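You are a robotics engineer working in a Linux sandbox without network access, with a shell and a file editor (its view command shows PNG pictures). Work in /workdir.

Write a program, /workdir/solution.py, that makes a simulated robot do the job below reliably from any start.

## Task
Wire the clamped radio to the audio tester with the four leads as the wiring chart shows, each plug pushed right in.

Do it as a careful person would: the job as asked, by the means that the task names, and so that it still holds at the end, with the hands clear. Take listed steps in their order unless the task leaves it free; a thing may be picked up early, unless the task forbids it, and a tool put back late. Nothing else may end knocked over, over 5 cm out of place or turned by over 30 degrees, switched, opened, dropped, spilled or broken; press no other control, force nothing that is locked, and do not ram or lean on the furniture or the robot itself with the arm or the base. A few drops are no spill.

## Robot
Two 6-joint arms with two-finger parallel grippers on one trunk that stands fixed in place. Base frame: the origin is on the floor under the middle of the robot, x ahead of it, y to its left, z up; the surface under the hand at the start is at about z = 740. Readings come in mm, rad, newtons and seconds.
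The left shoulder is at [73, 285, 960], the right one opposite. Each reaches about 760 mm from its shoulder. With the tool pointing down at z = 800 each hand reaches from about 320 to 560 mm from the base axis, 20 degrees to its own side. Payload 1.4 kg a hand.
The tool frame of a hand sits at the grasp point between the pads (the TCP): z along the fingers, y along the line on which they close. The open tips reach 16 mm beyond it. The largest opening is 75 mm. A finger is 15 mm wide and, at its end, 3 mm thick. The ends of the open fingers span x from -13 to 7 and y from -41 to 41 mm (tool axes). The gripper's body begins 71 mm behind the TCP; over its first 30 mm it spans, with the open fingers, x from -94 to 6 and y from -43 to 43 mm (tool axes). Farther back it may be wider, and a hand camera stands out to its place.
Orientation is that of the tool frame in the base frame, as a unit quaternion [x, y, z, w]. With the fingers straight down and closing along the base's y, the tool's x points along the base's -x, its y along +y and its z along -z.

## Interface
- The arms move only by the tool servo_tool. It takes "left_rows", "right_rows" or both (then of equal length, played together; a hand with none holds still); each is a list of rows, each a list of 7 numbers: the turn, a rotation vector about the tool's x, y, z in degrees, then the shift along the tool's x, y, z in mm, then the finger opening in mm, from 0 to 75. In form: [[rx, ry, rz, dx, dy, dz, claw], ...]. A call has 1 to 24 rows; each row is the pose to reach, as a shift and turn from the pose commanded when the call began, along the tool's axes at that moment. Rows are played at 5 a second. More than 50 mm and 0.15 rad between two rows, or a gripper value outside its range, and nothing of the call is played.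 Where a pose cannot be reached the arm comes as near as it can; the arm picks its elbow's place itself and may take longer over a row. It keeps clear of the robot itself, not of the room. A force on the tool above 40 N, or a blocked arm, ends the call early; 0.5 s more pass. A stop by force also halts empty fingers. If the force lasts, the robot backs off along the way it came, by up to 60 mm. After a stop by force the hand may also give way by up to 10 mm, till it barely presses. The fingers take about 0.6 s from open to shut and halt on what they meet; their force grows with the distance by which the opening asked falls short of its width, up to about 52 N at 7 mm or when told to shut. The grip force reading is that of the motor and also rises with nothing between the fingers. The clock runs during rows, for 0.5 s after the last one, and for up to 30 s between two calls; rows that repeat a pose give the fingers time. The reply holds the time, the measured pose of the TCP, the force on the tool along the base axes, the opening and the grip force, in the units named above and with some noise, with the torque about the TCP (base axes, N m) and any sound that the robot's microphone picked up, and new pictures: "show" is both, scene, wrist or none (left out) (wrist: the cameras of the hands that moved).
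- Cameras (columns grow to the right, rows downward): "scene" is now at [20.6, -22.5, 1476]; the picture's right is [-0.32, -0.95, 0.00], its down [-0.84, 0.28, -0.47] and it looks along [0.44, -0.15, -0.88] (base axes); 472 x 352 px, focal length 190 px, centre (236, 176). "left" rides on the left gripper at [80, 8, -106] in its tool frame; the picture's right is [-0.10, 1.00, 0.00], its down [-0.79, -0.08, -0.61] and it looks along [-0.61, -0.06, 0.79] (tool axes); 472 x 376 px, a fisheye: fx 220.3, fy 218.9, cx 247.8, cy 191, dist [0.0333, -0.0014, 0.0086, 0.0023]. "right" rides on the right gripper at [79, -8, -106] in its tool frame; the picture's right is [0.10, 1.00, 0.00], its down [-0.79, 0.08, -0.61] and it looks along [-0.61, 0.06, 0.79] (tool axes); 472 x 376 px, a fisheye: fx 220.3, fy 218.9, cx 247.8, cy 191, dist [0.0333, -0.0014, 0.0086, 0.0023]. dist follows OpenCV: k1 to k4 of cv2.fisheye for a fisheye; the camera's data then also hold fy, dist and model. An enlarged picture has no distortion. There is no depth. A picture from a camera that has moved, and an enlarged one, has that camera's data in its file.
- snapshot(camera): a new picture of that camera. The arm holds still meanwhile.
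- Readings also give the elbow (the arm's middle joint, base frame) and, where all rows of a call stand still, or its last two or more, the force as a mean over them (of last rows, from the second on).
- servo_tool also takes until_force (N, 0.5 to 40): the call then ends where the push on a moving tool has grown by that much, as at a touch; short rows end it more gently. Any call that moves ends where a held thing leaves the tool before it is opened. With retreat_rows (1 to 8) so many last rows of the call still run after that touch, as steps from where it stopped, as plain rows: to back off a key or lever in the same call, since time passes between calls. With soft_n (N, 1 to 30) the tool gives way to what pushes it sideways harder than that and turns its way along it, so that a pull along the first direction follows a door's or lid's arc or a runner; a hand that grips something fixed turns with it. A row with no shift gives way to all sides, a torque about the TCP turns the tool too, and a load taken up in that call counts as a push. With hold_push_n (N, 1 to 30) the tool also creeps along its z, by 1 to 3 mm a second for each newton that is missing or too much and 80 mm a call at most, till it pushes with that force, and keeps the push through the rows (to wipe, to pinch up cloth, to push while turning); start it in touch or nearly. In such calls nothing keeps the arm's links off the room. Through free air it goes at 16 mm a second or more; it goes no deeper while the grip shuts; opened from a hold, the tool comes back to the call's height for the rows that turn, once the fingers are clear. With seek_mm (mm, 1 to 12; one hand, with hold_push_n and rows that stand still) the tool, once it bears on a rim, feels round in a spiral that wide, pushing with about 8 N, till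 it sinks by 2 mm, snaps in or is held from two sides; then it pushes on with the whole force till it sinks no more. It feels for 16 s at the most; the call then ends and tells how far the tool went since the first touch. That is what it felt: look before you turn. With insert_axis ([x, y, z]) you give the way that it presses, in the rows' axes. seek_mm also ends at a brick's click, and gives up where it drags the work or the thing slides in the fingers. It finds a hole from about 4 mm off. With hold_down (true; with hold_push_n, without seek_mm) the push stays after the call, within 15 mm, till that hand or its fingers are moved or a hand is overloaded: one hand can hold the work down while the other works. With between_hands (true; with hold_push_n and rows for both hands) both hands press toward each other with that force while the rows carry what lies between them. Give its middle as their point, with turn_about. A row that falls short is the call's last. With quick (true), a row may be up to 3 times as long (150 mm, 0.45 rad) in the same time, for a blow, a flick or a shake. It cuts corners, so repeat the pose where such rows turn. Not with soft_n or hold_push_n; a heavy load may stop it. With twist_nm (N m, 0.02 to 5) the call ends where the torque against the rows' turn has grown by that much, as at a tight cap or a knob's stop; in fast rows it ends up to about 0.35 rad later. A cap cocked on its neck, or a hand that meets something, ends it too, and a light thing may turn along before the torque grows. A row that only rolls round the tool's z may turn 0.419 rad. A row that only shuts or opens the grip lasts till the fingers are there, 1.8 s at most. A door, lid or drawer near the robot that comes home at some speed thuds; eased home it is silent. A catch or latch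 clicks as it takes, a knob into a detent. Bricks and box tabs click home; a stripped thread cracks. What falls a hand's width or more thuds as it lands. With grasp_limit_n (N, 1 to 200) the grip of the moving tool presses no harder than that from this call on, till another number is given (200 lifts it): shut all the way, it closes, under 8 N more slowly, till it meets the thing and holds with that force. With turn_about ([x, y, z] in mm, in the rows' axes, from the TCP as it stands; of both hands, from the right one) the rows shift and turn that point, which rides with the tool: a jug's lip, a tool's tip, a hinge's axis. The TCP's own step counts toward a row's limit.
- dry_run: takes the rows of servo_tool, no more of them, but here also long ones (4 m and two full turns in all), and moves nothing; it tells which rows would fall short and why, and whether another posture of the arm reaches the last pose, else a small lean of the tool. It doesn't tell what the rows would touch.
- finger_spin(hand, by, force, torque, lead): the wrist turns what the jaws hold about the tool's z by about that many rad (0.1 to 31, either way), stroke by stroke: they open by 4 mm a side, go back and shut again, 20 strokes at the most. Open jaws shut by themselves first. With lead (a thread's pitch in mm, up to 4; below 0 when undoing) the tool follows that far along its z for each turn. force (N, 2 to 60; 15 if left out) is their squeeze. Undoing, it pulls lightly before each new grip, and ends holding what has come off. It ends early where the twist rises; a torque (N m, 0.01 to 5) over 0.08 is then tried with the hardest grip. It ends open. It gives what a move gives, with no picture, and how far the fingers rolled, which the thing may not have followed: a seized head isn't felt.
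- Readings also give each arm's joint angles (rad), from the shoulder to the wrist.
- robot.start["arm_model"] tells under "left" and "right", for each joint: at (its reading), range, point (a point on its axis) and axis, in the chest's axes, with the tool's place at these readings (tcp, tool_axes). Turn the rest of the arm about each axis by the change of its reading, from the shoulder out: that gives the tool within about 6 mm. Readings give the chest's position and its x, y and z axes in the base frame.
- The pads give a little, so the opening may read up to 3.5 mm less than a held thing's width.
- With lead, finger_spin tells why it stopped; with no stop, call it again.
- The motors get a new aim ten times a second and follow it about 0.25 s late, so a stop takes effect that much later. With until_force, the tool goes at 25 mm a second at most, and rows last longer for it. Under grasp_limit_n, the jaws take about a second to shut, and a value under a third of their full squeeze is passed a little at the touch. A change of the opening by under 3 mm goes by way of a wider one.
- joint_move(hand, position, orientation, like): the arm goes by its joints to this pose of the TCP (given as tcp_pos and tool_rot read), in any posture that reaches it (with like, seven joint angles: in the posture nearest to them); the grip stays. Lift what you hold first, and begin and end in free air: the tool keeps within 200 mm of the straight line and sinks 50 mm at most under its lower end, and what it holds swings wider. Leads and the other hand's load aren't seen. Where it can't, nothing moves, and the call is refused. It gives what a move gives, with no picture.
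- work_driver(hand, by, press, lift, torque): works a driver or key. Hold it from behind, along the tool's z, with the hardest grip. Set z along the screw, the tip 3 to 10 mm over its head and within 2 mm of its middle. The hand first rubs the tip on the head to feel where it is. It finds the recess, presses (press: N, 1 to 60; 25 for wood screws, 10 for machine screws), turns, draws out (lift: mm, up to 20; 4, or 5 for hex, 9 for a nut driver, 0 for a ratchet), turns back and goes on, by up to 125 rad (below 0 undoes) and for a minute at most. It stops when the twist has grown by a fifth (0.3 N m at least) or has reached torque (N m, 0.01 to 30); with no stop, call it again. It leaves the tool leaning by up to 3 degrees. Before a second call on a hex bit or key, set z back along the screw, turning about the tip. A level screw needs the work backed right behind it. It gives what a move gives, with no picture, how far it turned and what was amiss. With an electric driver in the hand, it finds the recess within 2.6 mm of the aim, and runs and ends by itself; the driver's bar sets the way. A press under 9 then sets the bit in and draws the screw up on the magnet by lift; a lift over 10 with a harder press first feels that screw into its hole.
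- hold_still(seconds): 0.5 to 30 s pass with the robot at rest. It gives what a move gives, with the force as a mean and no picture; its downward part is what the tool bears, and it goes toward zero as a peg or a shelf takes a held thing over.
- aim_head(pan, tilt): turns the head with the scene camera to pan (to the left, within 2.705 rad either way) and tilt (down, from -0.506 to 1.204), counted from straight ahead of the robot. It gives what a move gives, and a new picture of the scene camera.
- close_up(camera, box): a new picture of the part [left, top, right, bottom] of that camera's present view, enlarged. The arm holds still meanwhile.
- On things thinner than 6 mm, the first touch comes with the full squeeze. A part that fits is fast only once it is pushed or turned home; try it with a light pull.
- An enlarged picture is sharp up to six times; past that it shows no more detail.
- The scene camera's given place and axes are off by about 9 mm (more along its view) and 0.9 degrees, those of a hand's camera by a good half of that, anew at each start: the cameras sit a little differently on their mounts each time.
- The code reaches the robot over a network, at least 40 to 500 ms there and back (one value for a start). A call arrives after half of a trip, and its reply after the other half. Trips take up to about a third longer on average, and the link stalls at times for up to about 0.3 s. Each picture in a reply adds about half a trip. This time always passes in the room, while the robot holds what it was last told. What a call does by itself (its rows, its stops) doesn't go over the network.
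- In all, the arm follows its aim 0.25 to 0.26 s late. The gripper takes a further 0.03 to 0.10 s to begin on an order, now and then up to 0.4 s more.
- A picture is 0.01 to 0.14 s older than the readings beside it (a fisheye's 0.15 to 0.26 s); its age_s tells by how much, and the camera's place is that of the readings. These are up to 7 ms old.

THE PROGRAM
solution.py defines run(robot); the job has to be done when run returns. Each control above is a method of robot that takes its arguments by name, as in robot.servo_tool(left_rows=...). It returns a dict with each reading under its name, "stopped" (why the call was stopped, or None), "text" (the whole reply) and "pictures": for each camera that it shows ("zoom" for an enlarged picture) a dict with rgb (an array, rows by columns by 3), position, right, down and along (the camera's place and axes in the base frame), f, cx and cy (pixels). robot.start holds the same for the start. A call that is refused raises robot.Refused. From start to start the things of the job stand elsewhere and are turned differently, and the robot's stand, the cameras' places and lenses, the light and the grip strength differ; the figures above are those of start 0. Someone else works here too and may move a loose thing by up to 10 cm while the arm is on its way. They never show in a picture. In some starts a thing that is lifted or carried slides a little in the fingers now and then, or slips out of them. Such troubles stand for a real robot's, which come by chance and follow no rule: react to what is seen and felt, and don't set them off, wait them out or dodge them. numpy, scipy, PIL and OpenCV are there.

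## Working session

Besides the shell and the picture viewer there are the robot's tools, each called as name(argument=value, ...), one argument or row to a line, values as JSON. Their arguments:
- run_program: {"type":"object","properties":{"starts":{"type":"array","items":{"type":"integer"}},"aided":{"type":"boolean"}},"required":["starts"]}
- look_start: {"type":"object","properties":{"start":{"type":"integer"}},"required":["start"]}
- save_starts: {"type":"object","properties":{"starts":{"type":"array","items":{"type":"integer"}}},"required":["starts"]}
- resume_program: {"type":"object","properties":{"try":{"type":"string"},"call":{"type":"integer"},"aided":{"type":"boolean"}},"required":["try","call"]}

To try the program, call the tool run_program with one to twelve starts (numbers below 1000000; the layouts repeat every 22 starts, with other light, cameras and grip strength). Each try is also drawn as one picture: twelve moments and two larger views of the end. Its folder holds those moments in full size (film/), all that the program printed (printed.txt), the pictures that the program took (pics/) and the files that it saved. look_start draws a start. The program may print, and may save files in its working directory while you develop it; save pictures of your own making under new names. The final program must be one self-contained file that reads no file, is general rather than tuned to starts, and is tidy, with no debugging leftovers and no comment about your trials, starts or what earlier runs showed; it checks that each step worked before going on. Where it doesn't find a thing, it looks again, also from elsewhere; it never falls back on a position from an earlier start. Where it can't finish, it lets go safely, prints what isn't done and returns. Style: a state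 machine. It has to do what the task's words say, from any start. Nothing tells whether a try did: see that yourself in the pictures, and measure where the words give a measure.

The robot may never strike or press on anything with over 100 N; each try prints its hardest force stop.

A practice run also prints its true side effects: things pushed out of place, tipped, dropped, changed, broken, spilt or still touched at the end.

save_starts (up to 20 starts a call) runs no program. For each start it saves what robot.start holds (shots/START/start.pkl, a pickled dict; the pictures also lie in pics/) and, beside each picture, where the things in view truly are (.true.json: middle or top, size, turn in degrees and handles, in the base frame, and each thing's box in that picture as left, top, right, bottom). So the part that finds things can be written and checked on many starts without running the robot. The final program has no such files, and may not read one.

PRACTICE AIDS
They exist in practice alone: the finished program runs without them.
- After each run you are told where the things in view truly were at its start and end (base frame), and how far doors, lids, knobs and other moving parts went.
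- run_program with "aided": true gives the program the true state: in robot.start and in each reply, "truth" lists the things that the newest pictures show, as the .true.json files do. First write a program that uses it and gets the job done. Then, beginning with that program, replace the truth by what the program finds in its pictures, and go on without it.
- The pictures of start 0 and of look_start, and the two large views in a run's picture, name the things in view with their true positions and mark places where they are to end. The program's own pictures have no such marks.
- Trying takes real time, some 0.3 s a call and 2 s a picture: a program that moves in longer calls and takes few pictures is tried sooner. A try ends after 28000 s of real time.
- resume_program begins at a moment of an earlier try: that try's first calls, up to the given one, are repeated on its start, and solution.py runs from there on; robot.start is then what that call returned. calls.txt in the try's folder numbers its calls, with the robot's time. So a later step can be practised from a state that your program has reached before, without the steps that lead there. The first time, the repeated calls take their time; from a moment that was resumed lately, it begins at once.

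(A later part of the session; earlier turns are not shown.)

```bash
cd /workdir; cat dev/parts/70_machine.py
```

```text
# ---------------------------------------------------------------- the state machine

class State(Enum):
    SURVEY = auto()
    LEARN = auto()
    READ_CHART = auto()
    CHOOSE = auto()
    INSPECT = auto()
    TUG = auto()
    APPROACH = auto()
    GRASP = auto()
    RELAY = auto()
    CARRY = auto()
    LINE_UP = auto()
    ENTER = auto()
    PUSH = auto()
    BACK_OFF = auto()
    RELEASE = auto()
    RECOVER = auto()
    FINISH = auto()
    DONE = auto()


class Wiring:
    """Each state is the method of its name, which gives the next state."""
    HEAD_POSES = ((-0.2, 1.0), (-0.4, 0.9), (0.1, 0.9), (-0.2, 0.75))
    ROUNDS = 30
    SEARCH = ((0, 0), (0, 1.8), (0, -1.8), (0, 0), (1.8, 0), (-1.8, 0), (0, 0), (0, 3.4), (0, -3.4))        # left, up

    def __init__(self, robot):
        self.robot = robot
        self.arms = [Arm(robot, side) for side in ("right", "left")]
        self.work = self.scene = self.planner = self.job = self.end = self.plug = self.grip = self.seen = self.miss = None
        self.scene_offset = np.zeros(3)
        self.rounds = self.snaps = 0

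    def run(self):
        state = State.SURVEY
        while state is not State.DONE:
            try:
                state = getattr(self, state.name.lower())()
            except (Interrupted, self.robot.Refused) as trouble:
                print(f"{state.name}: {trouble}")
                self.rounds += 1
                state = State.DONE if state is State.FINISH else State.FINISH if self.rounds > self.ROUNDS else State.RECOVER

    # ---- helpers

    def scene_zoom(self, points):
        box = self.scene.frame(np.asarray(points) - self.scene_offset)
        return View(self.robot.close_up(camera="scene", box=box)["pictures"]["zoom"], self.scene_offset)

    def park(self, arm):
        if apart(arm.tool, arm.forward(arm.rest)[0])[0] > 30:
            if arm.tool[2, 3] < TRAVEL_Z - 15:
                arm.go(*self.climb(arm))
            arm.swing(arm.rest)

    def climb(self, arm):
        """Aims that lift the hand to the travelling height, nearer to its shoulder where it must."""
        inward = unit((arm.pivots[0] - arm.aim[:3, 3]) * [1, 1, 0])
        tops = [shifted(arm.aim, inward * step + [0, 0, TRAVEL_Z - arm.aim[2, 3]]) for step in (0, 20, 40, 70)]
        return [next((T for T in tops if arm.solve(T) is not None), tops[-1])]

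    def arrive(self, arm, T, opening):
        """Brings the empty hand to T from above."""
        if arm.tool[2, 3] < TRAVEL_Z - 15:
            arm.go(*self.climb(arm))
        inward = unit((arm.pivots[0] - T[:3, 3]) * [1, 1, 0])
        tops = (arm.solve(shifted(T, inward * step + [0, 0, max(0, TRAVEL_Z - T[2, 3])])) for step in (0, 20, 40, 70))
        top = next((joints for joints in tops if joints is not None), None)
        if top is None:
            raise Interrupted("out of reach")
        arm.swing(top, opening)
        arm.go(T)

    def lay_down(self, arm, spot):
        """Lowers the held plug onto the mat at `spot` and lets go of it."""
        tool = spot @ inv(self.grip)
        arm.travel(shifted(tool, [0, 0, max(35, arm.aim[2, 3] - tool[2, 3])]))
        arm.go(shifted(tool, [0, 0, 18]))
        arm.play(straight(arm.aim, shifted(arm.aim, [0, 0, -36]), 4), until_force=3)
        arm.grip(OPEN + 6)
        self.grip = None

    def sight(self, reach=8):
        """Looks at the held plug and the panel. `miss` is where its tip is: depth in the socket, left, up."""
        arm, colour, name = self.job.arm, self.job.colour, self.job.unit
        panel, plug = self.work.panels[name], arm.tool @ self.grip
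        half, foot, top = FACE[name]
        y = SOCKETS[self.work.sockets[name][colour], 1]
        window = corners([0], np.clip([y - 112, y + 112], -half - 6, half + 6), [-32, top + 8])
        body = cuboid(plug, -PLUG_HALF, PLUG_HALF)
        view = arm.look(np.vstack([place(self.seen, window), cuboid(plug, -PLUG_HALF - 6, PLUG_HALF + 6)]))
        pin = cuboid(plug, (15, -4, -4), (15 + PIN_LENGTH[colour], 4, 4))
        seen = panel.track(view, view.cover(*arm.fingers(), body, pin, margin=3), self.seen, reach)
        if seen is None:
            return None
        self.seen = seen
        tip = place(inv(seen @ self.work.in_socket(colour, name)) @ plug, [PLUG_HALF[0] + PIN_LENGTH[colour], 0, 0])
        self.miss = tip - [PLUG_HALF[0], 0, 0]
        return view

    @property
    def aside(self):
        """Where to aim, from the middle of the hole: somewhere else after each miss."""
        return self.SEARCH[self.work.misses[self.end] % len(self.SEARCH)]

    def tool_at(self, depth, aside=(0, 0)):
        """Where the tool must be, by the last sight, for the pin's tip to be at this depth in line with the socket."""
        socket = self.work.in_socket(self.job.colour, self.job.unit, PIN_LENGTH[self.job.colour] - depth)
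        return self.seen @ socket @ pose([0, *aside]) @ inv(self.grip)

    def pushing(self, tool, force):
        return self.job.arm.pressing(tool, (tool @ self.grip)[:3, 3], force * self.seen[:3, 0])

    def measure_grip(self):
        """Finds the plug in the fingers, tipped down to stand out against the mat, and checks that it can be pushed home."""
        arm, colour = self.job.arm, self.job.colour
        spot = pose(self.work.socket(colour, self.job.unit, PIN_LENGTH[colour] + 70)[:3, 3] + [0, 0, CARRY_Z - SOCKET_Z])
        tools = [spot @ pose(rotation=turn([0, share * self.job.hold.lean, 0])) @ inv(self.grip) for share in (0.8, 0.6, 0.4, 0.2)]
        arm.travel(next((T for T in tools if arm.reaches(T)), tools[-1]))
        guess = arm.tool @ self.grip
        view = arm.look(cuboid(guess, -PLUG_HALF - 10, PLUG_HALF + [PIN_LENGTH[colour] + 6, 10, 10]))
        plug = PlugFinder(view, colour).in_hand(arm.tool @ self.grip)
        if plug is None:
            raise Interrupted("the plug is not seen in the fingers")
        self.grip = inv(arm.tool) @ plug
        fingers = place(inv(self.grip), arm.points(arm.gap))
        if fingers[fingers[:, 2] < 27, 0].max() > PLUG_HALF[0] - 1:
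            raise Interrupted("the plug sits too far back in the fingers")

    # ---- states

    def survey(self):
        """Folds the arms away and finds the bench and both rows of sockets."""
        self.scene_offset = np.zeros(3)
        for arm in self.arms:
            arm.opening = OPEN
            self.park(arm)
        for pan, tilt in self.HEAD_POSES:
            self.scene = View(self.robot.aim_head(pan=pan, tilt=tilt)["pictures"]["scene"])
            bench = find_bench(self.scene)
            if bench is None:
                continue
            panels = []
            for guess in find_units(self.scene_zoom(bench.part(0, 520, 0, 1)), bench):
                view = self.scene_zoom(cuboid(guess, (-30, -135, -45), (20, 135, 35)))
                holes = find_holes(view, guess)
                if holes is not None:
                    row = view.on_level(holes, SOCKET_Z)
                    panels.append(level_pose(row.mean(0), np.arctan2(*(row[0] - row[3])[1::-1]) - np.pi / 2))
            if len(panels) == 2:
                self.work = Workplace(bench, {name: Panel(name, T) for name, T in zip(UNITS, panels)})
                return State.LEARN
        print("The radio and the tester were not found.")
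        return State.FINISH

    def calibrate(self, arm):
        """Finds where the hand's camera truly sits, from the fingertips against the mat."""
        for x, y in product((150, 110), (40, 110, -30)):
            if arm.camera_offset is None:
                spot = [self.work.face_x - x, np.sign(arm.pivots[0, 1]) * (y + 60), TRAVEL_Z - 20]
                spot[1] = np.clip(spot[1], self.work.bench.right + 150, self.work.bench.left - 150)
                self.arrive(arm, pose(spot, leaning(0.0)), 55)
                view = arm.look(place(arm.tool, corners([7], [-45, 45], [-15, 35])))
                arm.camera_offset = camera_offset(view, arm.tool, arm.gap)
        if arm.camera_offset is None:
            raise Interrupted("the fingertips are not seen")

    def learn(self):
        """Looks at both panels from close by, and shifts the head's map to where the hand finds them."""
        arm, shifts = self.arms[0], []
        self.calibrate(arm)
        for panel in self.work.panels.values():
            rough = panel.pose
            for back, up in ((70, 72), (80, 90), (100, 95), (60, 105)):
                tool = panel.pose @ pose([-back, 0, up], leaning(0.7))
                arm.travel(tool, 75)
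                view = arm.look(cuboid(panel.pose, (0, -120, -62), (0, 120, 36)))
                seen = panel.learn(view, view.cover(*arm.fingers(), margin=2))
                if seen is not None:
                    away = panel.pose[:3, :3] @ seen[:3, :3].T @ (seen[:3, 3] - arm.tool[:3, 3])
                    panel.pose = pose([*(arm.tool[:3, 3] + away)[:2], SOCKET_Z], panel.pose[:3, :3])
                    shifts.append(panel.pose[:3, 3] - rough[:3, 3])
                    break
            else:
                print(f"The {panel.name}'s sockets were not made out.")
                return State.FINISH
        self.scene_offset = np.mean(shifts, 0)
        self.work.bench = self.work.bench.moved(self.scene_offset)
        for turned in np.arange(-0.5, -1.5, -0.1):
            joints = np.r_[turned, arm.FOLDED[1:]]
            if place(arm.forward(joints)[0], arm.points(OPEN))[:, 1].min() > self.work.bench.right:
                arm.rest = joints
        arm.opening = OPEN
        self.park(arm)
        return State.READ_CHART

    def read_chart(self):
        """Matches the words on the chart to the labels over the sockets."""
        behind = self.work.panels["radio"].pose
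        for low, high in (((200, -480, 20), (340, 200, 300)), ((150, -600, 0), (400, 300, 350)),
                          ((220, -380, 40), (320, 100, 260))):
            view = self.scene_zoom(cuboid(behind, low, high))
            frame = chart_frame(view)
            if frame is None:
                continue
            to_pixels, drop = frame
            rim = to_pixels(corners([-0.85, 1.85], [min(0, drop) - 0.4, max(0, drop) + 0.4], [0])[:, :2])
            words = read_chart(self.scene_zoom(view.origin + 800 * view.ray(rim)))
            sockets = words and {name: match_sockets(words, panel) for name, panel in self.work.panels.items()}
            if sockets and all(sockets.values()):
                self.work.sockets = sockets
                return State.CHOOSE
        print("The wiring chart could not be read.")
        return State.FINISH

    def observe(self):
        bench = self.work.bench
        views = [self.scene_zoom(bench.part(*part)) for part in ((0, 300, 0, 0.52), (0, 300, 0.48, 1))]
        if any(("black", name) not in self.work.seated for name in UNITS) or self.work.failures:
            views.append(self.scene_zoom(bench.part(230, 560, 0, 0.52)))
        hands = [place(arm.tool, arm.points(arm.gap)) for arm in self.arms]
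        return Layout(views, bench, [cuboid(*solid) for solid in self.work.solids()] + hands)

    def choose(self):
        """Looks over the bench with the hands out of the way, and picks the next step."""
        self.end = None
        for arm in self.arms:
            self.park(arm)
        self.rounds += 1
        if self.rounds > self.ROUNDS:
            return State.FINISH
        if len(self.work.seated) == len(ENDS) or any(arm.heard["pop"] for arm in self.arms):
            return State.INSPECT
        self.planner = Planner(self.work, self.observe(), self.arms)
        self.job = self.planner.choose()
        if self.job is None:
            if not self.work.phantoms and not +self.work.fumbles:
                print("No way was found to the plugs that are left.")
                return State.FINISH
            self.work.phantoms, self.work.fumbles = [], Counter()
            return State.CHOOSE
        self.end, self.miss = (self.job.colour, self.job.unit), None
        self.calibrate(self.job.arm)
        return State.TUG if isinstance(self.job, Tug) else State.APPROACH

    def presence(self, colour, name):
        """How well the head sees a plug of this colour in its socket, from 0 to 1."""
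        T = self.work.socket(colour, name)
        view = self.scene_zoom(cuboid(T, (-110, -70, -10), (40, 70, 10)))
        fill = colour_maps(view.image, view.mat, 0.7)[colour].astype(np.float32)
        body = corners(np.arange(-12, 13, 4), [-4, 0, 4], [4])
        shifts = corners(np.arange(-12, 13, 2), np.arange(-12, 13, 2), [0])
        return pick(fill, view.project(place(T, body + shifts[:, None]))).mean(1).max()

    def inspect(self):
        """At the end, and when a plug was heard coming out: looks which plugs are still in their sockets."""
        for arm in self.arms:
            arm.heard["pop"] = 0
        self.work.seated = {end for end in self.work.seated if self.presence(*end) > 0.5}
        return State.FINISH if len(self.work.seated) == len(ENDS) else State.CHOOSE

    def find_cable(self, pinch):
        """The pinching pose, moved onto the cable as the hand's camera sees it."""
        points = place(pinch, [0, 0, 14]) + corners(np.arange(-40, 41.0), np.arange(-40, 41.0), [0])
        view = self.job.arm.look(points)
        fill = colour_maps(view.image, view.mat)[self.job.colour] * (view.cover(*self.job.arm.fingers(), margin=6) == 0)
        points = points[pick(fill.astype(np.float32), view.project(points)) > 0.5]
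        if len(points) < 60:
            raise Interrupted("the cable is not seen")
        cable = cable_pose(points, pinch[:3, 3])
        spin = wrap(2 * (heading(cable) - heading(pinch))) / 2
        return pose([*cable[:2, 3], pinch[2, 3]], turn([0, 0, spin]) @ pinch[:3, :3])

    def tug(self):
        """Pinches a cable gently and draws its plug to a better place."""
        arm = self.job.arm
        self.arrive(arm, shifted(self.job.pinch, [0, 0, HOVER]), PINCH_OPEN)
        pinch = self.find_cable(self.job.pinch)
        arm.go(shifted(pinch, [0, 0, 20]), opening=OPEN)
        arm.play(straight(arm.aim, shifted(pinch, [0, 0, -24]), 4), until_force=4)
        arm.play([shifted(arm.aim, [0, 0, -4])] * 2, 10)
        arm.grip(PINCHED)
        if not PINCHED + 0.5 < arm.gap < 9:
            raise Interrupted("no cable is between the fingers")
        raised = shifted(arm.tool, [0, 0, 14])
        arm.go(raised, shifted(raised, self.job.pull), shifted(raised, self.job.pull - [0, 0, 8]), stride=15)
        arm.go(arm.aim, shifted(arm.aim, [0, 0, 15]), opening=OPEN, stride=5)
        self.work.fumbles[self.end] = 0
        return State.CHOOSE

    def find_plug(self, guess, radius):
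        arm, reach = self.job.arm, [radius + 24, radius + 16, 8]
        finder = PlugFinder(arm.look(cuboid(guess, np.negative(reach), reach)), self.job.colour)
        plug = finder.on_bench(guess, radius)
        return plug if plug is not None and (radius < 20 or finder.has_cable(plug)) else None

    def approach(self):
        """Finds the plug with the hand's camera, and plans anew if it does not lie as the head saw it."""
        job = self.job
        self.arrive(job.arm, shifted(job.plug @ job.hold.pose, [0, 0, HOVER]), OPEN)
        self.plug = self.find_plug(job.plug, 44)
        if self.plug is None:
            self.work.phantoms.append((job.colour, job.plug[:3, 3]))
            return State.CHOOSE
        self.work.fumbles[self.end] += 1
        moved = norm((self.plug - job.plug)[:2, 3]) > 28
        lying = level_pose([*(self.plug if moved else job.plug)[:2, 3], PLUG_Z], heading(self.plug))
        if moved or apart(lying, job.plug)[1] > 0.25:
            self.job = self.planner.job(*self.end, lying, [job.arm])
        return State.CHOOSE if self.job is None else State.GRASP

    def grasp(self):
        """Lowers the fingers around the plug, each step corrected by a picture, and shuts them."""
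        arm, hold, plug = self.job.arm, self.job.hold.pose, self.plug
        for step in range(7):
            off = place(inv(plug), arm.tool[:3, 3]) - hold[:3, 3] + [0.5, 0, 1]
            if (np.abs(off) < np.array([3, 4.5, 3]) + (step > 3) * 2).all():
                break
            height = 0 if (np.abs(off) < [9, 5, 30]).all() else 19
            yaw = heading(plug if off[2] > 10 else arm.tool @ inv(hold))
            arm.go(arm.leading(shifted(level_pose(plug[:3, 3], yaw) @ hold, [0, 0, height])), stride=12)
            found = self.find_plug(plug, 12)
            plug = plug if found is None else found
        else:
            raise Interrupted("the fingers do not get down to the plug")
        held = inv(arm.tool) @ plug
        along, across = unit(held[:3, 0] * [1, 0, 1]), [0, np.sign(held[1, 1]), 0]
        arm.grip(0, grasp_limit_n=10)
        arm.go(shifted(arm.aim, [0, 0, 10]), stride=4, grasp_limit_n=200)
        if abs(arm.gap - 14.1) > 1.2:
            raise Interrupted("the fingers did not shut on the plug alone")
        self.grip = pose(held[:3, 3] * [1, 0, 1], np.column_stack([along, across, np.cross(along, across)]))
        self.seen, self.snaps = self.work.panels[self.job.unit].pose, arm.heard["snap"]
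        self.lift(arm, plug)
        return State.CARRY if self.job.spot is None else State.RELAY

    def lift(self, arm, plug):
        """Draws the plug back from under cables that its pin would hook, and raises it clear of the units."""
        back = shifted(arm.aim, -(8 + PIN_LENGTH[self.job.colour]) * plug[:3, 0])
        if self.work.clearance(arm, back) < 2 or not arm.reaches(back, shifted(back, [0, 0, 70])):
            back = arm.aim
        away = min(0.0, self.work.face_x - 75 - (back @ self.grip)[0, 3])
        arm.go(back, shifted(back, [0.3 * away, 0, 25]), shifted(back, [away, 0, CARRY_Z - PLUG_Z - 10]), stride=20)

    def relay(self):
        self.lay_down(self.job.arm, self.job.spot)
        self.work.fumbles[self.end] = 0
        return State.CHOOSE

    def carry(self):
        """Brings the plug before its socket, and finds both."""
        arm = self.job.arm
        self.measure_grip()
        self.work.fumbles[self.end] = 0
        arm.go(self.work.socket(*self.end, PIN_LENGTH[self.job.colour] + 32) @ inv(self.grip))
        for lift in (0, 14, -22):
            if lift:
                arm.go(shifted(arm.aim, [0, 0, lift]))
            if self.sight(24):
                return State.LINE_UP
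        raise Interrupted("the panel is not recognised")

    def line_up(self):
        """Nears the socket in steps, each corrected by a picture, till the tip is just before the hole."""
        arm, aside = self.job.arm, self.aside
        for _ in range(6):
            gap, off = -self.miss[0], norm(self.miss[1:] - aside)
            if 2 < gap < 10 and off < 2:
                break
            arm.go(arm.leading(self.tool_at(-15 if gap > 22 else -6, aside)), stride=5)
            if not self.sight() and not self.sight(24):
                raise Interrupted("the panel was lost from view")
        return State.ENTER

    def enter(self):
        """Sets the pin into the hole with a light push."""
        arm, depth = self.job.arm, max(4, PIN_LENGTH[self.job.colour] - 16)
        aim = arm.leading(self.tool_at(depth, self.aside))
        arm.play(through(arm.aim, aim, stride=3) + through(aim, self.pushing(aim, 3.5), stride=10))
        self.sight()
        landed = self.miss[0] > depth - 8 and min(norm(self.miss[1:]), norm(self.miss[1:] - self.aside)) < 2.8 + depth / 15
        return State.PUSH if landed or arm.heard["snap"] > self.snaps else State.BACK_OFF

    def push(self):
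        """Pushes the plug home in one swell of force, harder and with a wiggle each time, till it snaps in."""
        arm, length = self.job.arm, PIN_LENGTH[self.job.colour]
        for force, wiggle in ((19, 0.0), (24, 0.06), (27, 0.1)):
            if arm.heard["snap"] > self.snaps:
                break
            home = self.tool_at(length)
            rocked = [home @ self.grip @ pose(rotation=turn([0, way * wiggle, 0])) @ inv(self.grip) for way in (1, 0, -1)]
            swell = [self.pushing(home, share * force) for share in (0.25, 0.5, 0.75)]
            peak = [self.pushing(T, force) for T in rocked for _ in range(2 if wiggle else 1)]
            try:
                arm.play(through(arm.aim, *swell, peak[0], stride=30) + through(*peak, swell[1], home, stride=48))
            except Interrupted as stop:
                if "blocked" not in str(stop):
                    raise
            if self.sight() and arm.heard["snap"] == self.snaps and (self.miss[0] < 3 or norm(self.miss[1:]) > 3.5):
                break
        if arm.heard["snap"] > self.snaps:
            self.work.seated.add(self.end)
            return State.RELEASE
        return State.BACK_OFF

    def withdraw(self):
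        """Draws the pin straight out of the socket, or away from the panel."""
        arm = self.job.arm
        back = -(max(self.miss[0], 0) + 18) * self.seen[:3, 0]
        arm.go(arm.tool, shifted(arm.tool, back), stride=12)
        self.miss = None

    def back_off(self):
        """After a miss, begins anew; after every third one, with a new grip."""
        self.withdraw()
        self.work.misses[self.end] += 1
        if self.work.misses[self.end] % 3 == 0:
            raise Interrupted("the plug does not go in")
        return State.CARRY

    def release(self):
        arm = self.job.arm
        arm.play(straight(arm.aim, arm.tool))
        self.grip = None
        arm.grip(OPEN)
        arm.go(arm.aim @ pose([0, 0, -35]), stride=12)
        return State.CHOOSE

    def recover(self):
        """Lays down what is still held, and counts the failure against its end."""
        if self.work is None or not self.work.sockets:
            self.rounds += 8
            return State.SURVEY
        if self.end is None:
            return State.CHOOSE
        arm = self.job.arm
        self.work.failures[self.end] += 1
        try:
            if self.grip is not None and arm.gap > 10:
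                if self.miss is not None and self.miss[0] > -8:
                    self.withdraw()
                plug = arm.tool @ self.grip
                self.lay_down(arm, level_pose([min(plug[0, 3], self.work.face_x - 90), plug[1, 3], PLUG_Z], heading(plug)))
        finally:
            self.grip = None
        arm.grip(OPEN, grasp_limit_n=200)
        return State.CHOOSE

    def finish(self):
        """Takes the hands away and tells what is not done."""
        for colour, name in ENDS:
            if self.work is None or (colour, name) not in self.work.seated:
                print(f"Not done: the {colour} lead is not in the {name}.")
        for arm in self.arms:
            if arm.opening < OPEN:
                arm.grip(OPEN)
            self.park(arm)
        return State.DONE


def run(robot):
    Wiring(robot).run()
```

```bash
cd /workdir; cat dev/parts/50_arm.py dev/parts/40_plug.py; cat dev/t_plan2.py dev/brief.sh
```

```text
# ---------------------------------------------------------------- arms

class Interrupted(Exception):
    """A move ended early, or has no way."""


class Arm:
    """One arm. Its joints are soft, so the pose that it aims at and the pose that it reads are kept apart."""
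    JOINTS = [0, 1, 3, 4, 5, 6]
    STIFFNESS = np.array([80e3, 80e3, 80e3, 10e3, 10e3, 10e3])          # N mm per rad
    FRICTION = np.array([3.5, 10, 5, 6.5, 4.5, 5]) / 1000               # by so much a joint trails its aim
    WORKING = np.array([0.3, 0.5, 1.5, 1.0, 1.57, 0.0])
    FOLDED = np.array([-0.5, -0.5, 2.2, 1.2, 1.57, 0.0])

    def __init__(self, robot, side):
        self.robot, self.side = robot, side
        model, chest = robot.start["arm_model"][side], np.array(robot.start["chest position"])
        self.zero, self.limits = np.array(model["at"])[self.JOINTS], np.array(model["range"])[self.JOINTS]
        self.pivots, self.axes = np.array(model["point"])[self.JOINTS] + chest, unit(model["axis"])[self.JOINTS]
        self.zero_pose = pose(model["tcp"] + chest, Rotation.from_matrix(np.array(model["tool_axes"]).T).as_matrix())
        self._read(robot.start)
        self.aim, self.opening = self.tool, float(np.clip(self.gap, 0, 75))
        self.lens, self.lens_tool = View(robot.start["pictures"][side]), self.tool
        self.camera_offset = None
        self.rest = self.FOLDED.copy()
        self.lag, self.unsure = np.zeros(6), True
        self.heard = Counter()

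    def _read(self, reply):
        side = self.side
        self.tool = pose(reply[f"{side}_tcp_pos"], Rotation.from_quat(reply[f"{side}_tool_rot"]).as_matrix())
        self.joints = np.array(reply[f"{side}_joint angles"])[self.JOINTS]
        self.gap = reply[f"{side}_finger_gap"]

    def _call(self, control, **arguments):
        reply = control(**arguments)
        self.heard.update(re.findall(r"\w+", str(reply.get("heard"))))
        return reply

    def forward(self, joints):
        """The tool's pose at these joint angles, and its Jacobian."""
        T, pivots, axes = np.eye(4), [], []
        for pivot, axis, angle in zip(self.pivots, self.axes, joints - self.zero):
            pivots.append(place(T, pivot))
            axes.append(T[:3, :3] @ axis)
            rotation = turn(axis * angle)
            T = T @ pose(pivot - rotation @ pivot, rotation)
        T = T @ self.zero_pose
        return T, np.vstack([np.cross(axes, T[:3, 3] - np.array(pivots)).T, np.transpose(axes)])

    def solve(self, T, margin=0.0):
        """Joint angles that reach T and keep `margin` from their limits and from a straight elbow, or None."""
        low, high = self.limits[:, 0] + margin, self.limits[:, 1] - margin
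        low[2] = 0.3 + 3 * margin
        joints, weights = self.WORKING, np.array([1, 1, 1, 200, 200, 200])
        for _ in range(30):
            there, jacobian = self.forward(joints)
            error = weights * np.r_[T[:3, 3] - there[:3, 3], turn_of(T[:3, :3] @ there[:3, :3].T)]
            if norm(error) < 0.05:
                return joints
            jacobian = jacobian * weights[:, None]
            step = np.linalg.solve(jacobian.T @ jacobian + 4 * np.eye(6), jacobian.T @ error)
            joints = np.clip(joints + step * min(1, 0.5 / np.abs(step).max()), low, high)
        return None

    def reaches(self, *poses):
        return all(self.solve(T, 0.1) is not None for T in poses)

    def points(self, gap):
        """Points that fill the fingers, the gripper's body, the camera and the wrist, in the tool frame."""
        fingers = [lattice([np.interp(z, [-55, 16], [-70, -3]), 0, z], [7, np.interp(z, [-55, -5, 16], [25, 7, 3]), z])
                   for z in np.linspace(-66, 16, 9)]
        finger = np.vstack(fingers) + [0, gap / 2, 0]
        camera = place(inv(self.lens_tool), self.lens.origin) + [5, 0, -6]
        return np.vstack([finger, finger * [1, -1, 1], lattice([-94, -43, -101], [6, 43, -71]),
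                          lattice(camera - 22, camera + 22), lattice([-85, -48, -240], [5, 48, -101], 30)])

    def play(self, poses, opening=None, **options):
        """Aims at these poses in turn. Raises Interrupted at a stop that was not asked for."""
        self.opening = self.opening if opening is None else float(opening)
        for first in range(0, len(poses), 24):
            part = poses[first:first + 24]
            steps = [inv(self.aim) @ T for T in part]
            rows = [np.r_[np.degrees(turn_of(D[:3, :3])), D[:3, 3], self.opening].tolist() for D in steps]
            reply = self._call(self.robot.servo_tool, **{f"{self.side}_rows": rows}, **options)
            self._read(reply)
            self.aim = self.tool if reply["stopped"] else part[-1]
            self.unsure |= bool(reply["stopped"])
            if reply["stopped"] and "until_force" not in options:
                raise Interrupted(reply["stopped"])

    def turns(self, A, B):
        """How far the joints turn to take the tool from A to B, both near where it is."""
        weights = np.array([1, 1, 1, 200, 200, 200])
        way = np.r_[B[:3, 3] - A[:3, 3], turn_of(B[:3, :3] @ A[:3, :3].T)]
        return np.linalg.lstsq(self.forward(self.joints)[1] * weights[:, None], way * weights, rcond=0.01)[0]

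    def turned(self, T, turns):
        """T carried along with the tool when the joints turn so far."""
        return self.forward(self.joints + turns)[0] @ inv(self.forward(self.joints)[0]) @ T

    def glide(self, poses, opening=None, **options):
        """Plays poses that end in free air. Where the tool comes to rest tells anew where the robot truly aims."""
        way = [self.aim] + poses
        self.play(poses, opening, **options)
        for A, B in list(zip(way, way[1:]))[-4:]:
            self.lag = np.clip(self.lag + self.turns(A, B), -self.FRICTION, self.FRICTION)
        surprise = self.lag - self.turns(self.tool, self.aim)
        if not self.unsure and apart(way[0], way[-1])[0] < 55:
            surprise = 0.5 * np.clip(surprise, -0.012, 0.012)
        self.aim, self.unsure = self.turned(self.aim, surprise), False

    def go(self, *poses, opening=None, stride=30.0, **options):
        self.glide(through(self.aim, *poses, stride=stride), opening, **options)

    def grip(self, opening, **options):
        self.play([self.aim] * 2, opening, **options)

    def swing(self, joints, opening=None):
        """Goes to these joint angles by turning the joints evenly."""
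        start = self.solve(self.aim)
        way = [self.forward(q)[0] for q in np.linspace(self.joints if start is None else start, joints, 200)]
        stops = [self.aim]
        for T, following in zip(way, way[1:]):
            if (np.array(apart(stops[-1], following)) > (40, 0.12)).any():
                stops.append(T)
        self.glide(through(*stops, way[-1], stride=49), opening)

    def travel(self, T, opening=None):
        """Goes to T in a straight line if the arm can follow one, else by its joints."""
        if all(self.solve(X) is not None for X in straight(self.aim, T)):
            self.go(T, opening=opening)
        else:
            self.swing(self.angles(T), opening)

    def angles(self, T):
        joints = self.solve(T)
        if joints is None:
            raise Interrupted("out of reach")
        return joints

    def leading(self, T):
        """The aim that brings the tool to T although its joints stick."""
        return self.turned(T, self.FRICTION * np.clip(self.turns(self.tool, T) / 0.004, -1, 1))

    def pressing(self, T, point, force):
        """The aim that bends the joints just so that the tool, held at T, bears on `point` with this force."""
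        joints = self.angles(T)
        torques = self.forward(joints)[1].T @ np.r_[force, np.cross(point - T[:3, 3], force)]
        return self.forward(np.clip(joints + torques / self.STIFFNESS, *self.limits.T))[0]

    def look(self, points):
        """An enlarged picture of these points from the hand's camera."""
        offset = np.zeros(3) if self.camera_offset is None else self.camera_offset
        box = self.lens.frame(place(self.lens_tool, place(inv(self.tool), points) - offset))
        picture = self._call(self.robot.close_up, camera=self.side, box=box)["pictures"]["zoom"]
        self.tool = shifted(self.tool, picture["position"] - place(self.tool @ inv(self.lens_tool), self.lens.origin))
        return View(picture, self.tool[:3, :3] @ offset, self.lens.mat)

    def fingers(self):
        return finger_bodies(self.tool, self.gap)


def leaning(lean):
    """The tool's axes in a plug's frame: fingers down, and tipped toward the pin by `lean`."""
    return turn([0, -lean, 0]) @ np.diag([-1.0, 1.0, -1.0])


@dataclass(frozen=True)
class Hold:
    """A way to grip a plug; with `backward` the hand is turned round, which serves only for moving the plug."""
    lean: float
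    roll: float = 0.0
    backward: bool = False

    @property
    def cost(self):
        return (abs(self.lean - 0.58) + abs(self.roll)) / 0.44 + self.backward

    @property
    def pushes(self):
        return self.lean > LEAST_LEAN and not self.backward

    @property
    def upright(self):
        return replace(self, roll=0.0)

    @property
    def pose(self):
        """The tool's pose in the plug's frame: above cables on the mat, and short of the plug's front."""
        axes = leaning(self.lean)
        heel, toe = axes @ FINGER[0], axes @ FINGER[1]
        ahead = min(4.0, 8.5 - 24.5 * np.tan(0.75 - self.lean)) if self.pushes else 4.0
        return (pose(rotation=turn([self.roll, 0, 0]) @ turn([0, 0, np.pi * self.backward]))
                @ pose([ahead - toe[0], 0, 4.3 - PLUG_HALF[2] - heel[2]], axes))
# ---------------------------------------------------------------- fingers and plugs, seen from a hand

def finger_bodies(tool, gap):
    """Both fingers as convex pieces."""
    return [place(tool, (piece + [0, gap / 2, 0]) * [1, side, 1])
            for side in (1, -1) for piece in (FINGER[:8], FINGER[4:])]


def camera_offset(view, tool, gap):
    """How far the hand's camera truly lies from its given place (tool axes), judged by the fingertips, or None."""
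    maps = colour_maps(view.image, view.mat)
    dark = (view.image.max(2) < 0.75 * view.mat[1]) & (maps["mat"] < 0.5)
    labels = cv2.connectedComponents(cv2.morphologyEx(dark.astype(np.uint8), cv2.MORPH_OPEN, disc(2)))[1]
    rows, sums = [], []
    for side in (1, -1):
        tip = (FINGER_TIP + [0, gap / 2, 0]) * [1, side, 1]
        end, root = view.project(place(tool, [tip, tip + [0, 2 * side, -18]]))
        near = np.zeros(labels.shape, np.uint8)
        cv2.circle(near, tuple(int(v) for v in root), int(1.2 * norm(end - root)), 1, -1)
        finger = np.argwhere(labels == np.bincount(labels[(near > 0) & (labels > 0)], minlength=1).argmax())[:, ::-1]
        finger = finger[norm(finger - end, axis=1) < 1.5 * norm(end - root)]
        if len(finger) < 100:
            return None
        forward = finger @ unit(end - root)
        ray = view.ray(finger[forward > forward.max() - 3].mean(0)) @ tool[:3, :3]
        rows.append(np.eye(3) - np.outer(ray, ray))
        sums.append(rows[-1] @ (tip - place(inv(tool), view.origin)))
    offset = np.linalg.lstsq(np.vstack(rows), np.concatenate(sums), rcond=None)[0]
    return offset if norm(offset) < 16 and norm(np.vstack(rows) @ offset - np.concatenate(sums)) < 1.5 else None


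def silhouette(core, rounding, eye):
    """Points about 1 mm apart on the outline of a convex body seen from `eye`, and the outward directions there.

    The body is the hull of the points `core`, grown by `rounding`."""
    plane = np.linalg.svd(eye[None])[2][1:].T * norm(eye)
    hull = core[cv2.convexHull((unit(core - eye) @ plane).astype(np.float32), returnPoints=False)[:, 0]]
    points, outward = [], []
    for a, b in zip(hull, np.roll(hull, -1, 0)):
        normal = unit(np.cross(b - a, a - eye))
        normal *= np.sign(normal @ (a - core.mean(0)))
        count = int(norm((unit(b - eye) - unit(a - eye)) @ plane)) + 1
        points.extend(np.linspace(a, b, count) + normal * rounding)
        outward.extend([normal] * count)
    return np.array(points), np.array(outward)


def sight_gap(points, line, eye):
    """How far points appear from the nearest point of a line, seen from `eye`."""
    return norm(unit(points - eye)[:, None] - unit(line - eye), axis=2).min(1) * norm(eye)


class PlugFinder:
    """Finds a plug of one colour in a picture by its colour and its outline."""

    def __init__(self, view, colour):
        self.view, self.colour = view, colour
        maps = colour_maps(view.image, view.mat, 0.45)
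        self.fill = self.skin = maps[colour].astype(np.float32)
        r, g, b = np.moveaxis(np.log(view.image + 8), -1, 0)
        grey = np.minimum(r + b - 2 * g, 0)
        self.inner = {"red": r - g, "yellow": (r + g) / 2 - b, "white": grey + np.minimum(r, b),
                      "black": grey - np.minimum(np.maximum(r, g), np.float32(np.log(view.mat[1] + 8)))}[colour]
        self.spill = self.fill * np.float32(0.6 if colour in ("red", "yellow") else 0)
        if colour == "black":
            self.skin = np.maximum(self.fill, maps["grey"]).astype(np.float32)

    def outline(self, T):
        """Points on the plug's outline, and the outward directions there, in its frame.

        The glossy black body mirrors the mat where it is seen edge-on, so its long pin stands in for those parts."""
        eye = place(inv(T), self.view.origin)
        core = corners(*zip(PLUG_ROUNDING - PLUG_HALF, PLUG_HALF - PLUG_ROUNDING))
        points, outward = silhouette(core, PLUG_ROUNDING - GLINT[self.colour], eye)
        clear = sight_gap(points, np.linspace([-18, 0, 0], [-45, 0, -4], 12), eye) > 3
        if self.colour == "black":
            facing = np.sign(points) * unit(eye)
            clear &= ~((facing[:, :2] > 0) & (facing[:, :2] < 0.45) & (np.abs(points[:, :2]) > PLUG_HALF[:2] - 1.5)
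                       & (points[:, 2:] < 4)).any(1)
            axis = np.linspace([PLUG_HALF[0], 0, 0], [PLUG_HALF[0] + PIN_LENGTH["black"] - PIN_SHEEN, 0, 0], 20)
            ring = 1.2 * np.array([[0, np.cos(a), np.sin(a)] for a in np.arange(0, 6.2, np.pi / 4)])
            pin, away = silhouette(np.vstack([axis[0] + ring, axis[-1] + ring]), PIN_SHEEN, eye)
            ahead = eye[0] + (pin[:, 0] - eye[0]) * (eye[2] - PLUG_HALF[2]) / (eye[2] - pin[:, 2]) > PLUG_HALF[0] + 1
            clear &= (sight_gap(points, axis, eye) > 3) | (ahead.sum() < 3)
            return np.vstack([points[clear], pin[ahead]]), np.vstack([outward[clear], away[ahead]])
        return points[clear], outward[clear]

    def scores(self, T, shifts, margin):
        """How well the plug fits at the pose T moved by each of these shifts, from 0 to 1."""
        points, outward = (part[::2] for part in self.outline(T))
        body = corners([-10, -3, 4], [-4, 0, 4], [3])
        inside, outside, middle = (self.view.project(place(T, ring) + (shifts @ T[:3, :3].T)[:, None])
                                   for ring in (points - margin * outward, points + margin * outward, body))
        edge = ramp(pick(self.inner, inside) - pick(self.inner, outside), 0.03, 0.3)
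        edge *= pick(self.skin, inside) * (1 - pick(self.spill, outside))
        return (0.7 * edge.mean(1) + 0.3 * pick(self.fill, middle).mean(1)) * self.view.sees(place(T, shifts), 10)

    def search(self, guess, shifts, turns):
        """The best fitting pose among these shifts and turns of a guess."""
        found = []
        for vector in turns:
            T = guess @ pose(rotation=turn(vector))
            local = shifts @ turn(vector)
            scores = self.scores(T, local, 1.5) - 0.001 * norm(shifts, axis=1) - 0.1 * norm(vector)
            found.append((scores.max(), T @ pose(local[scores.argmax()])))
        return max(found, key=lambda item: item[0])[1]

    def fit(self, T, prior, spread):
        """The pose refined on the outline, and how well it fits, from 0 to 1."""
        for reach in (2.5, 1.8, 1.2, 0.8):
            points, outward = self.outline(T)
            misfit, _ = outline_misfit(self.view, T, points, outward, reach, inner=self.inner)
            T = settle(T, [(misfit, 0.2 + 0.25 * reach)], prior, spread)
        share = (np.abs(misfit(T)) < 0.5).sum() / len(points)
        self.quality = share, self.scores(T, np.zeros((1, 3)), 1.2)[0]
        return T, (share + self.scores(T, np.zeros((1, 3)), 1.2)[0]) / 2

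    def has_cable(self, T):
        """Whether the cable leaves the end that the pose takes for the rear."""
        strips = (place(T, corners(way * np.arange(22, 32, 2), range(-4, 5), [0])).reshape(5, 9, 3) for way in (-1, 1))
        rear, front = (pick(self.fill, self.view.project(strip)).max(1).mean() for strip in strips)
        return rear > 0.5 or rear > front

    def on_bench(self, guess, radius):
        """A lying plug within `radius` of a guess: its pose, or None."""
        steps, sure = np.arange(-radius, radius + 1, 2.0), radius < 20
        T = self.search(guess, corners(steps, steps, [0]), corners([0], [0], np.radians(np.arange(-24, 25, 8))))
        T, fitness = self.fit(T, guess if sure else T, [4, 6, 4, 0.04, 0.03, 0.1] if sure else [10, 10, 8, 0.06, 0.06, 0.2])
        return T if fitness > (0.6 if sure else 0.52) else None

    def in_hand(self, guess):
        """A plug between the fingers, or None. It may have slid in them, but keeps the pitch that it was gripped at."""
        across = np.cross(unit(place(inv(guess), self.view.origin) * [1, 0, 1]), [0, 1, 0])
        T = self.search(guess, np.outer(np.arange(-8, 8.1, 0.5), across), np.zeros((1, 3)))
        T, fitness = self.fit(T, T, [2, 0.2, 2, 0.003, 0.006, 0.003])
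        return T if fitness > 0.5 else None
import sys; sys.path.insert(0,'/workdir/dev')
from t_track import *
class FakeRobot:
    def __init__(s,n): s.start=pickle.load(open(f'/workdir/shots/{n%22}/start.pkl','rb'))
def load_plan(f):
    d=pickle.load(open(f,'rb')); n=int(f.split('start')[1].split('/')[0]); R=FakeRobot(n)
    arms=[Arm(R,s) for s in ('right','left')]; b=Bench(*d['layout']['bench'])
    L=Layout.__new__(Layout); L.bench=b; L.rgb=d['layout']['rgb']; L.seen=d['layout']['seen']
    maps=colour_maps(L.rgb,np.array(MAT_RGB)); L.maps={c:(maps[c]*L.seen).astype(np.float32) for c in COLOURS}; L.bare=np.clip(maps["mat"]+maps["red"]+maps["yellow"],0,1).astype(np.float32)
    W=Workplace(b,{k:Panel(k,T) for k,T in d['panels'].items()}); W.sockets=d['sockets']; W.seated=d['seated']
    return Planner(W,L,arms)
def tell(j):
    if j is None: return 'None'
    s=f'{type(j).__name__} {j.cost:.1f} {j.colour} {j.unit} {j.arm.side} '
    if isinstance(j,Tug): return s+f'{j.pinch[:2,3].round()} by {j.pull[:2].round()}'
    s+=f'at {j.plug[:2,3].round()} {np.degrees(heading(j.plug)):.0f} lean {np.degrees(j.hold.lean):.0f} roll {np.degrees(j.hold.roll):.0f}'+' back'*j.hold.backward
    return s+('' if j.spot is None else f' spot {j.spot[:2,3].round()} {np.degrees(heading(j.spot)):.0f}')
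if __name__=='__main__':
    run=glob.glob('/workdir/runs/'+sys.argv[1]+'*')[0]
    for n in sys.argv[2:]:
        P=load_plan(f'{run}/dbg/{int(n):03d}_layout.pkl'); t=time.time(); j=P.choose()
        print(n,tell(j),'face %.0f'%P.work.face_x,'%.1fs'%(time.time()-t))
#!/bin/bash
# one line per job
for d in /workdir/runs/$1*; do echo "== $(basename $d)"; python3 - $d/log.txt <<'PY'
import sys,re
out=''
for l in open(sys.argv[1]):
    t=l[:6].strip(); b=l[7:].strip()
    if 'JOB' in b: out+='\n'+t+' '+re.sub(r' cost [\d.-]+| true.*','',b).replace('JOB ','')+' |'
    elif ' bench ' in b: out+='b' if 'NONE' not in b else 'B'
    elif ' hand ' in b[:14]: out+=' h' if 'NONE' not in b else ' H'
    elif 'miss' in b: out+='.'
    elif 'sight NONE' in b: out+='?'
    elif b in('ENTER','PUSH','BACK_OFF','RELEASE','RELAY'): out+={'ENTER':'E','PUSH':'P','BACK_OFF':'<','RELEASE':' OK','RELAY':' laid'}[b]
    elif b.startswith('heard'): out+='*' if 'snap' in b else '('+b+')'
    elif b.startswith('!!'): out+=' !!'+b[3:70].replace('Interrupted ','')
    elif b.startswith('gap') and abs(float(b[4:])-14.1)>0.6: out+=' '+b
    elif b.startswith('shut') and abs(float(b.split()[1])-14.7)>1: out+=' '+b
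    elif b.startswith('replanned'): out+=' '+b+' '
    elif b.startswith('presence'): out+=' '+b.split()[1][0]+b.split()[3]
    elif b.startswith('stopped') and 'as much as' not in b: out+=' [stop]'
    elif b.startswith('note'): out+=' [note]'
    elif b.startswith('END') or 'HOOK' in b or 'Error' in l or b.startswith('LOST'): out+='\n'+t+' '+b
print(out.strip())
PY
done
```

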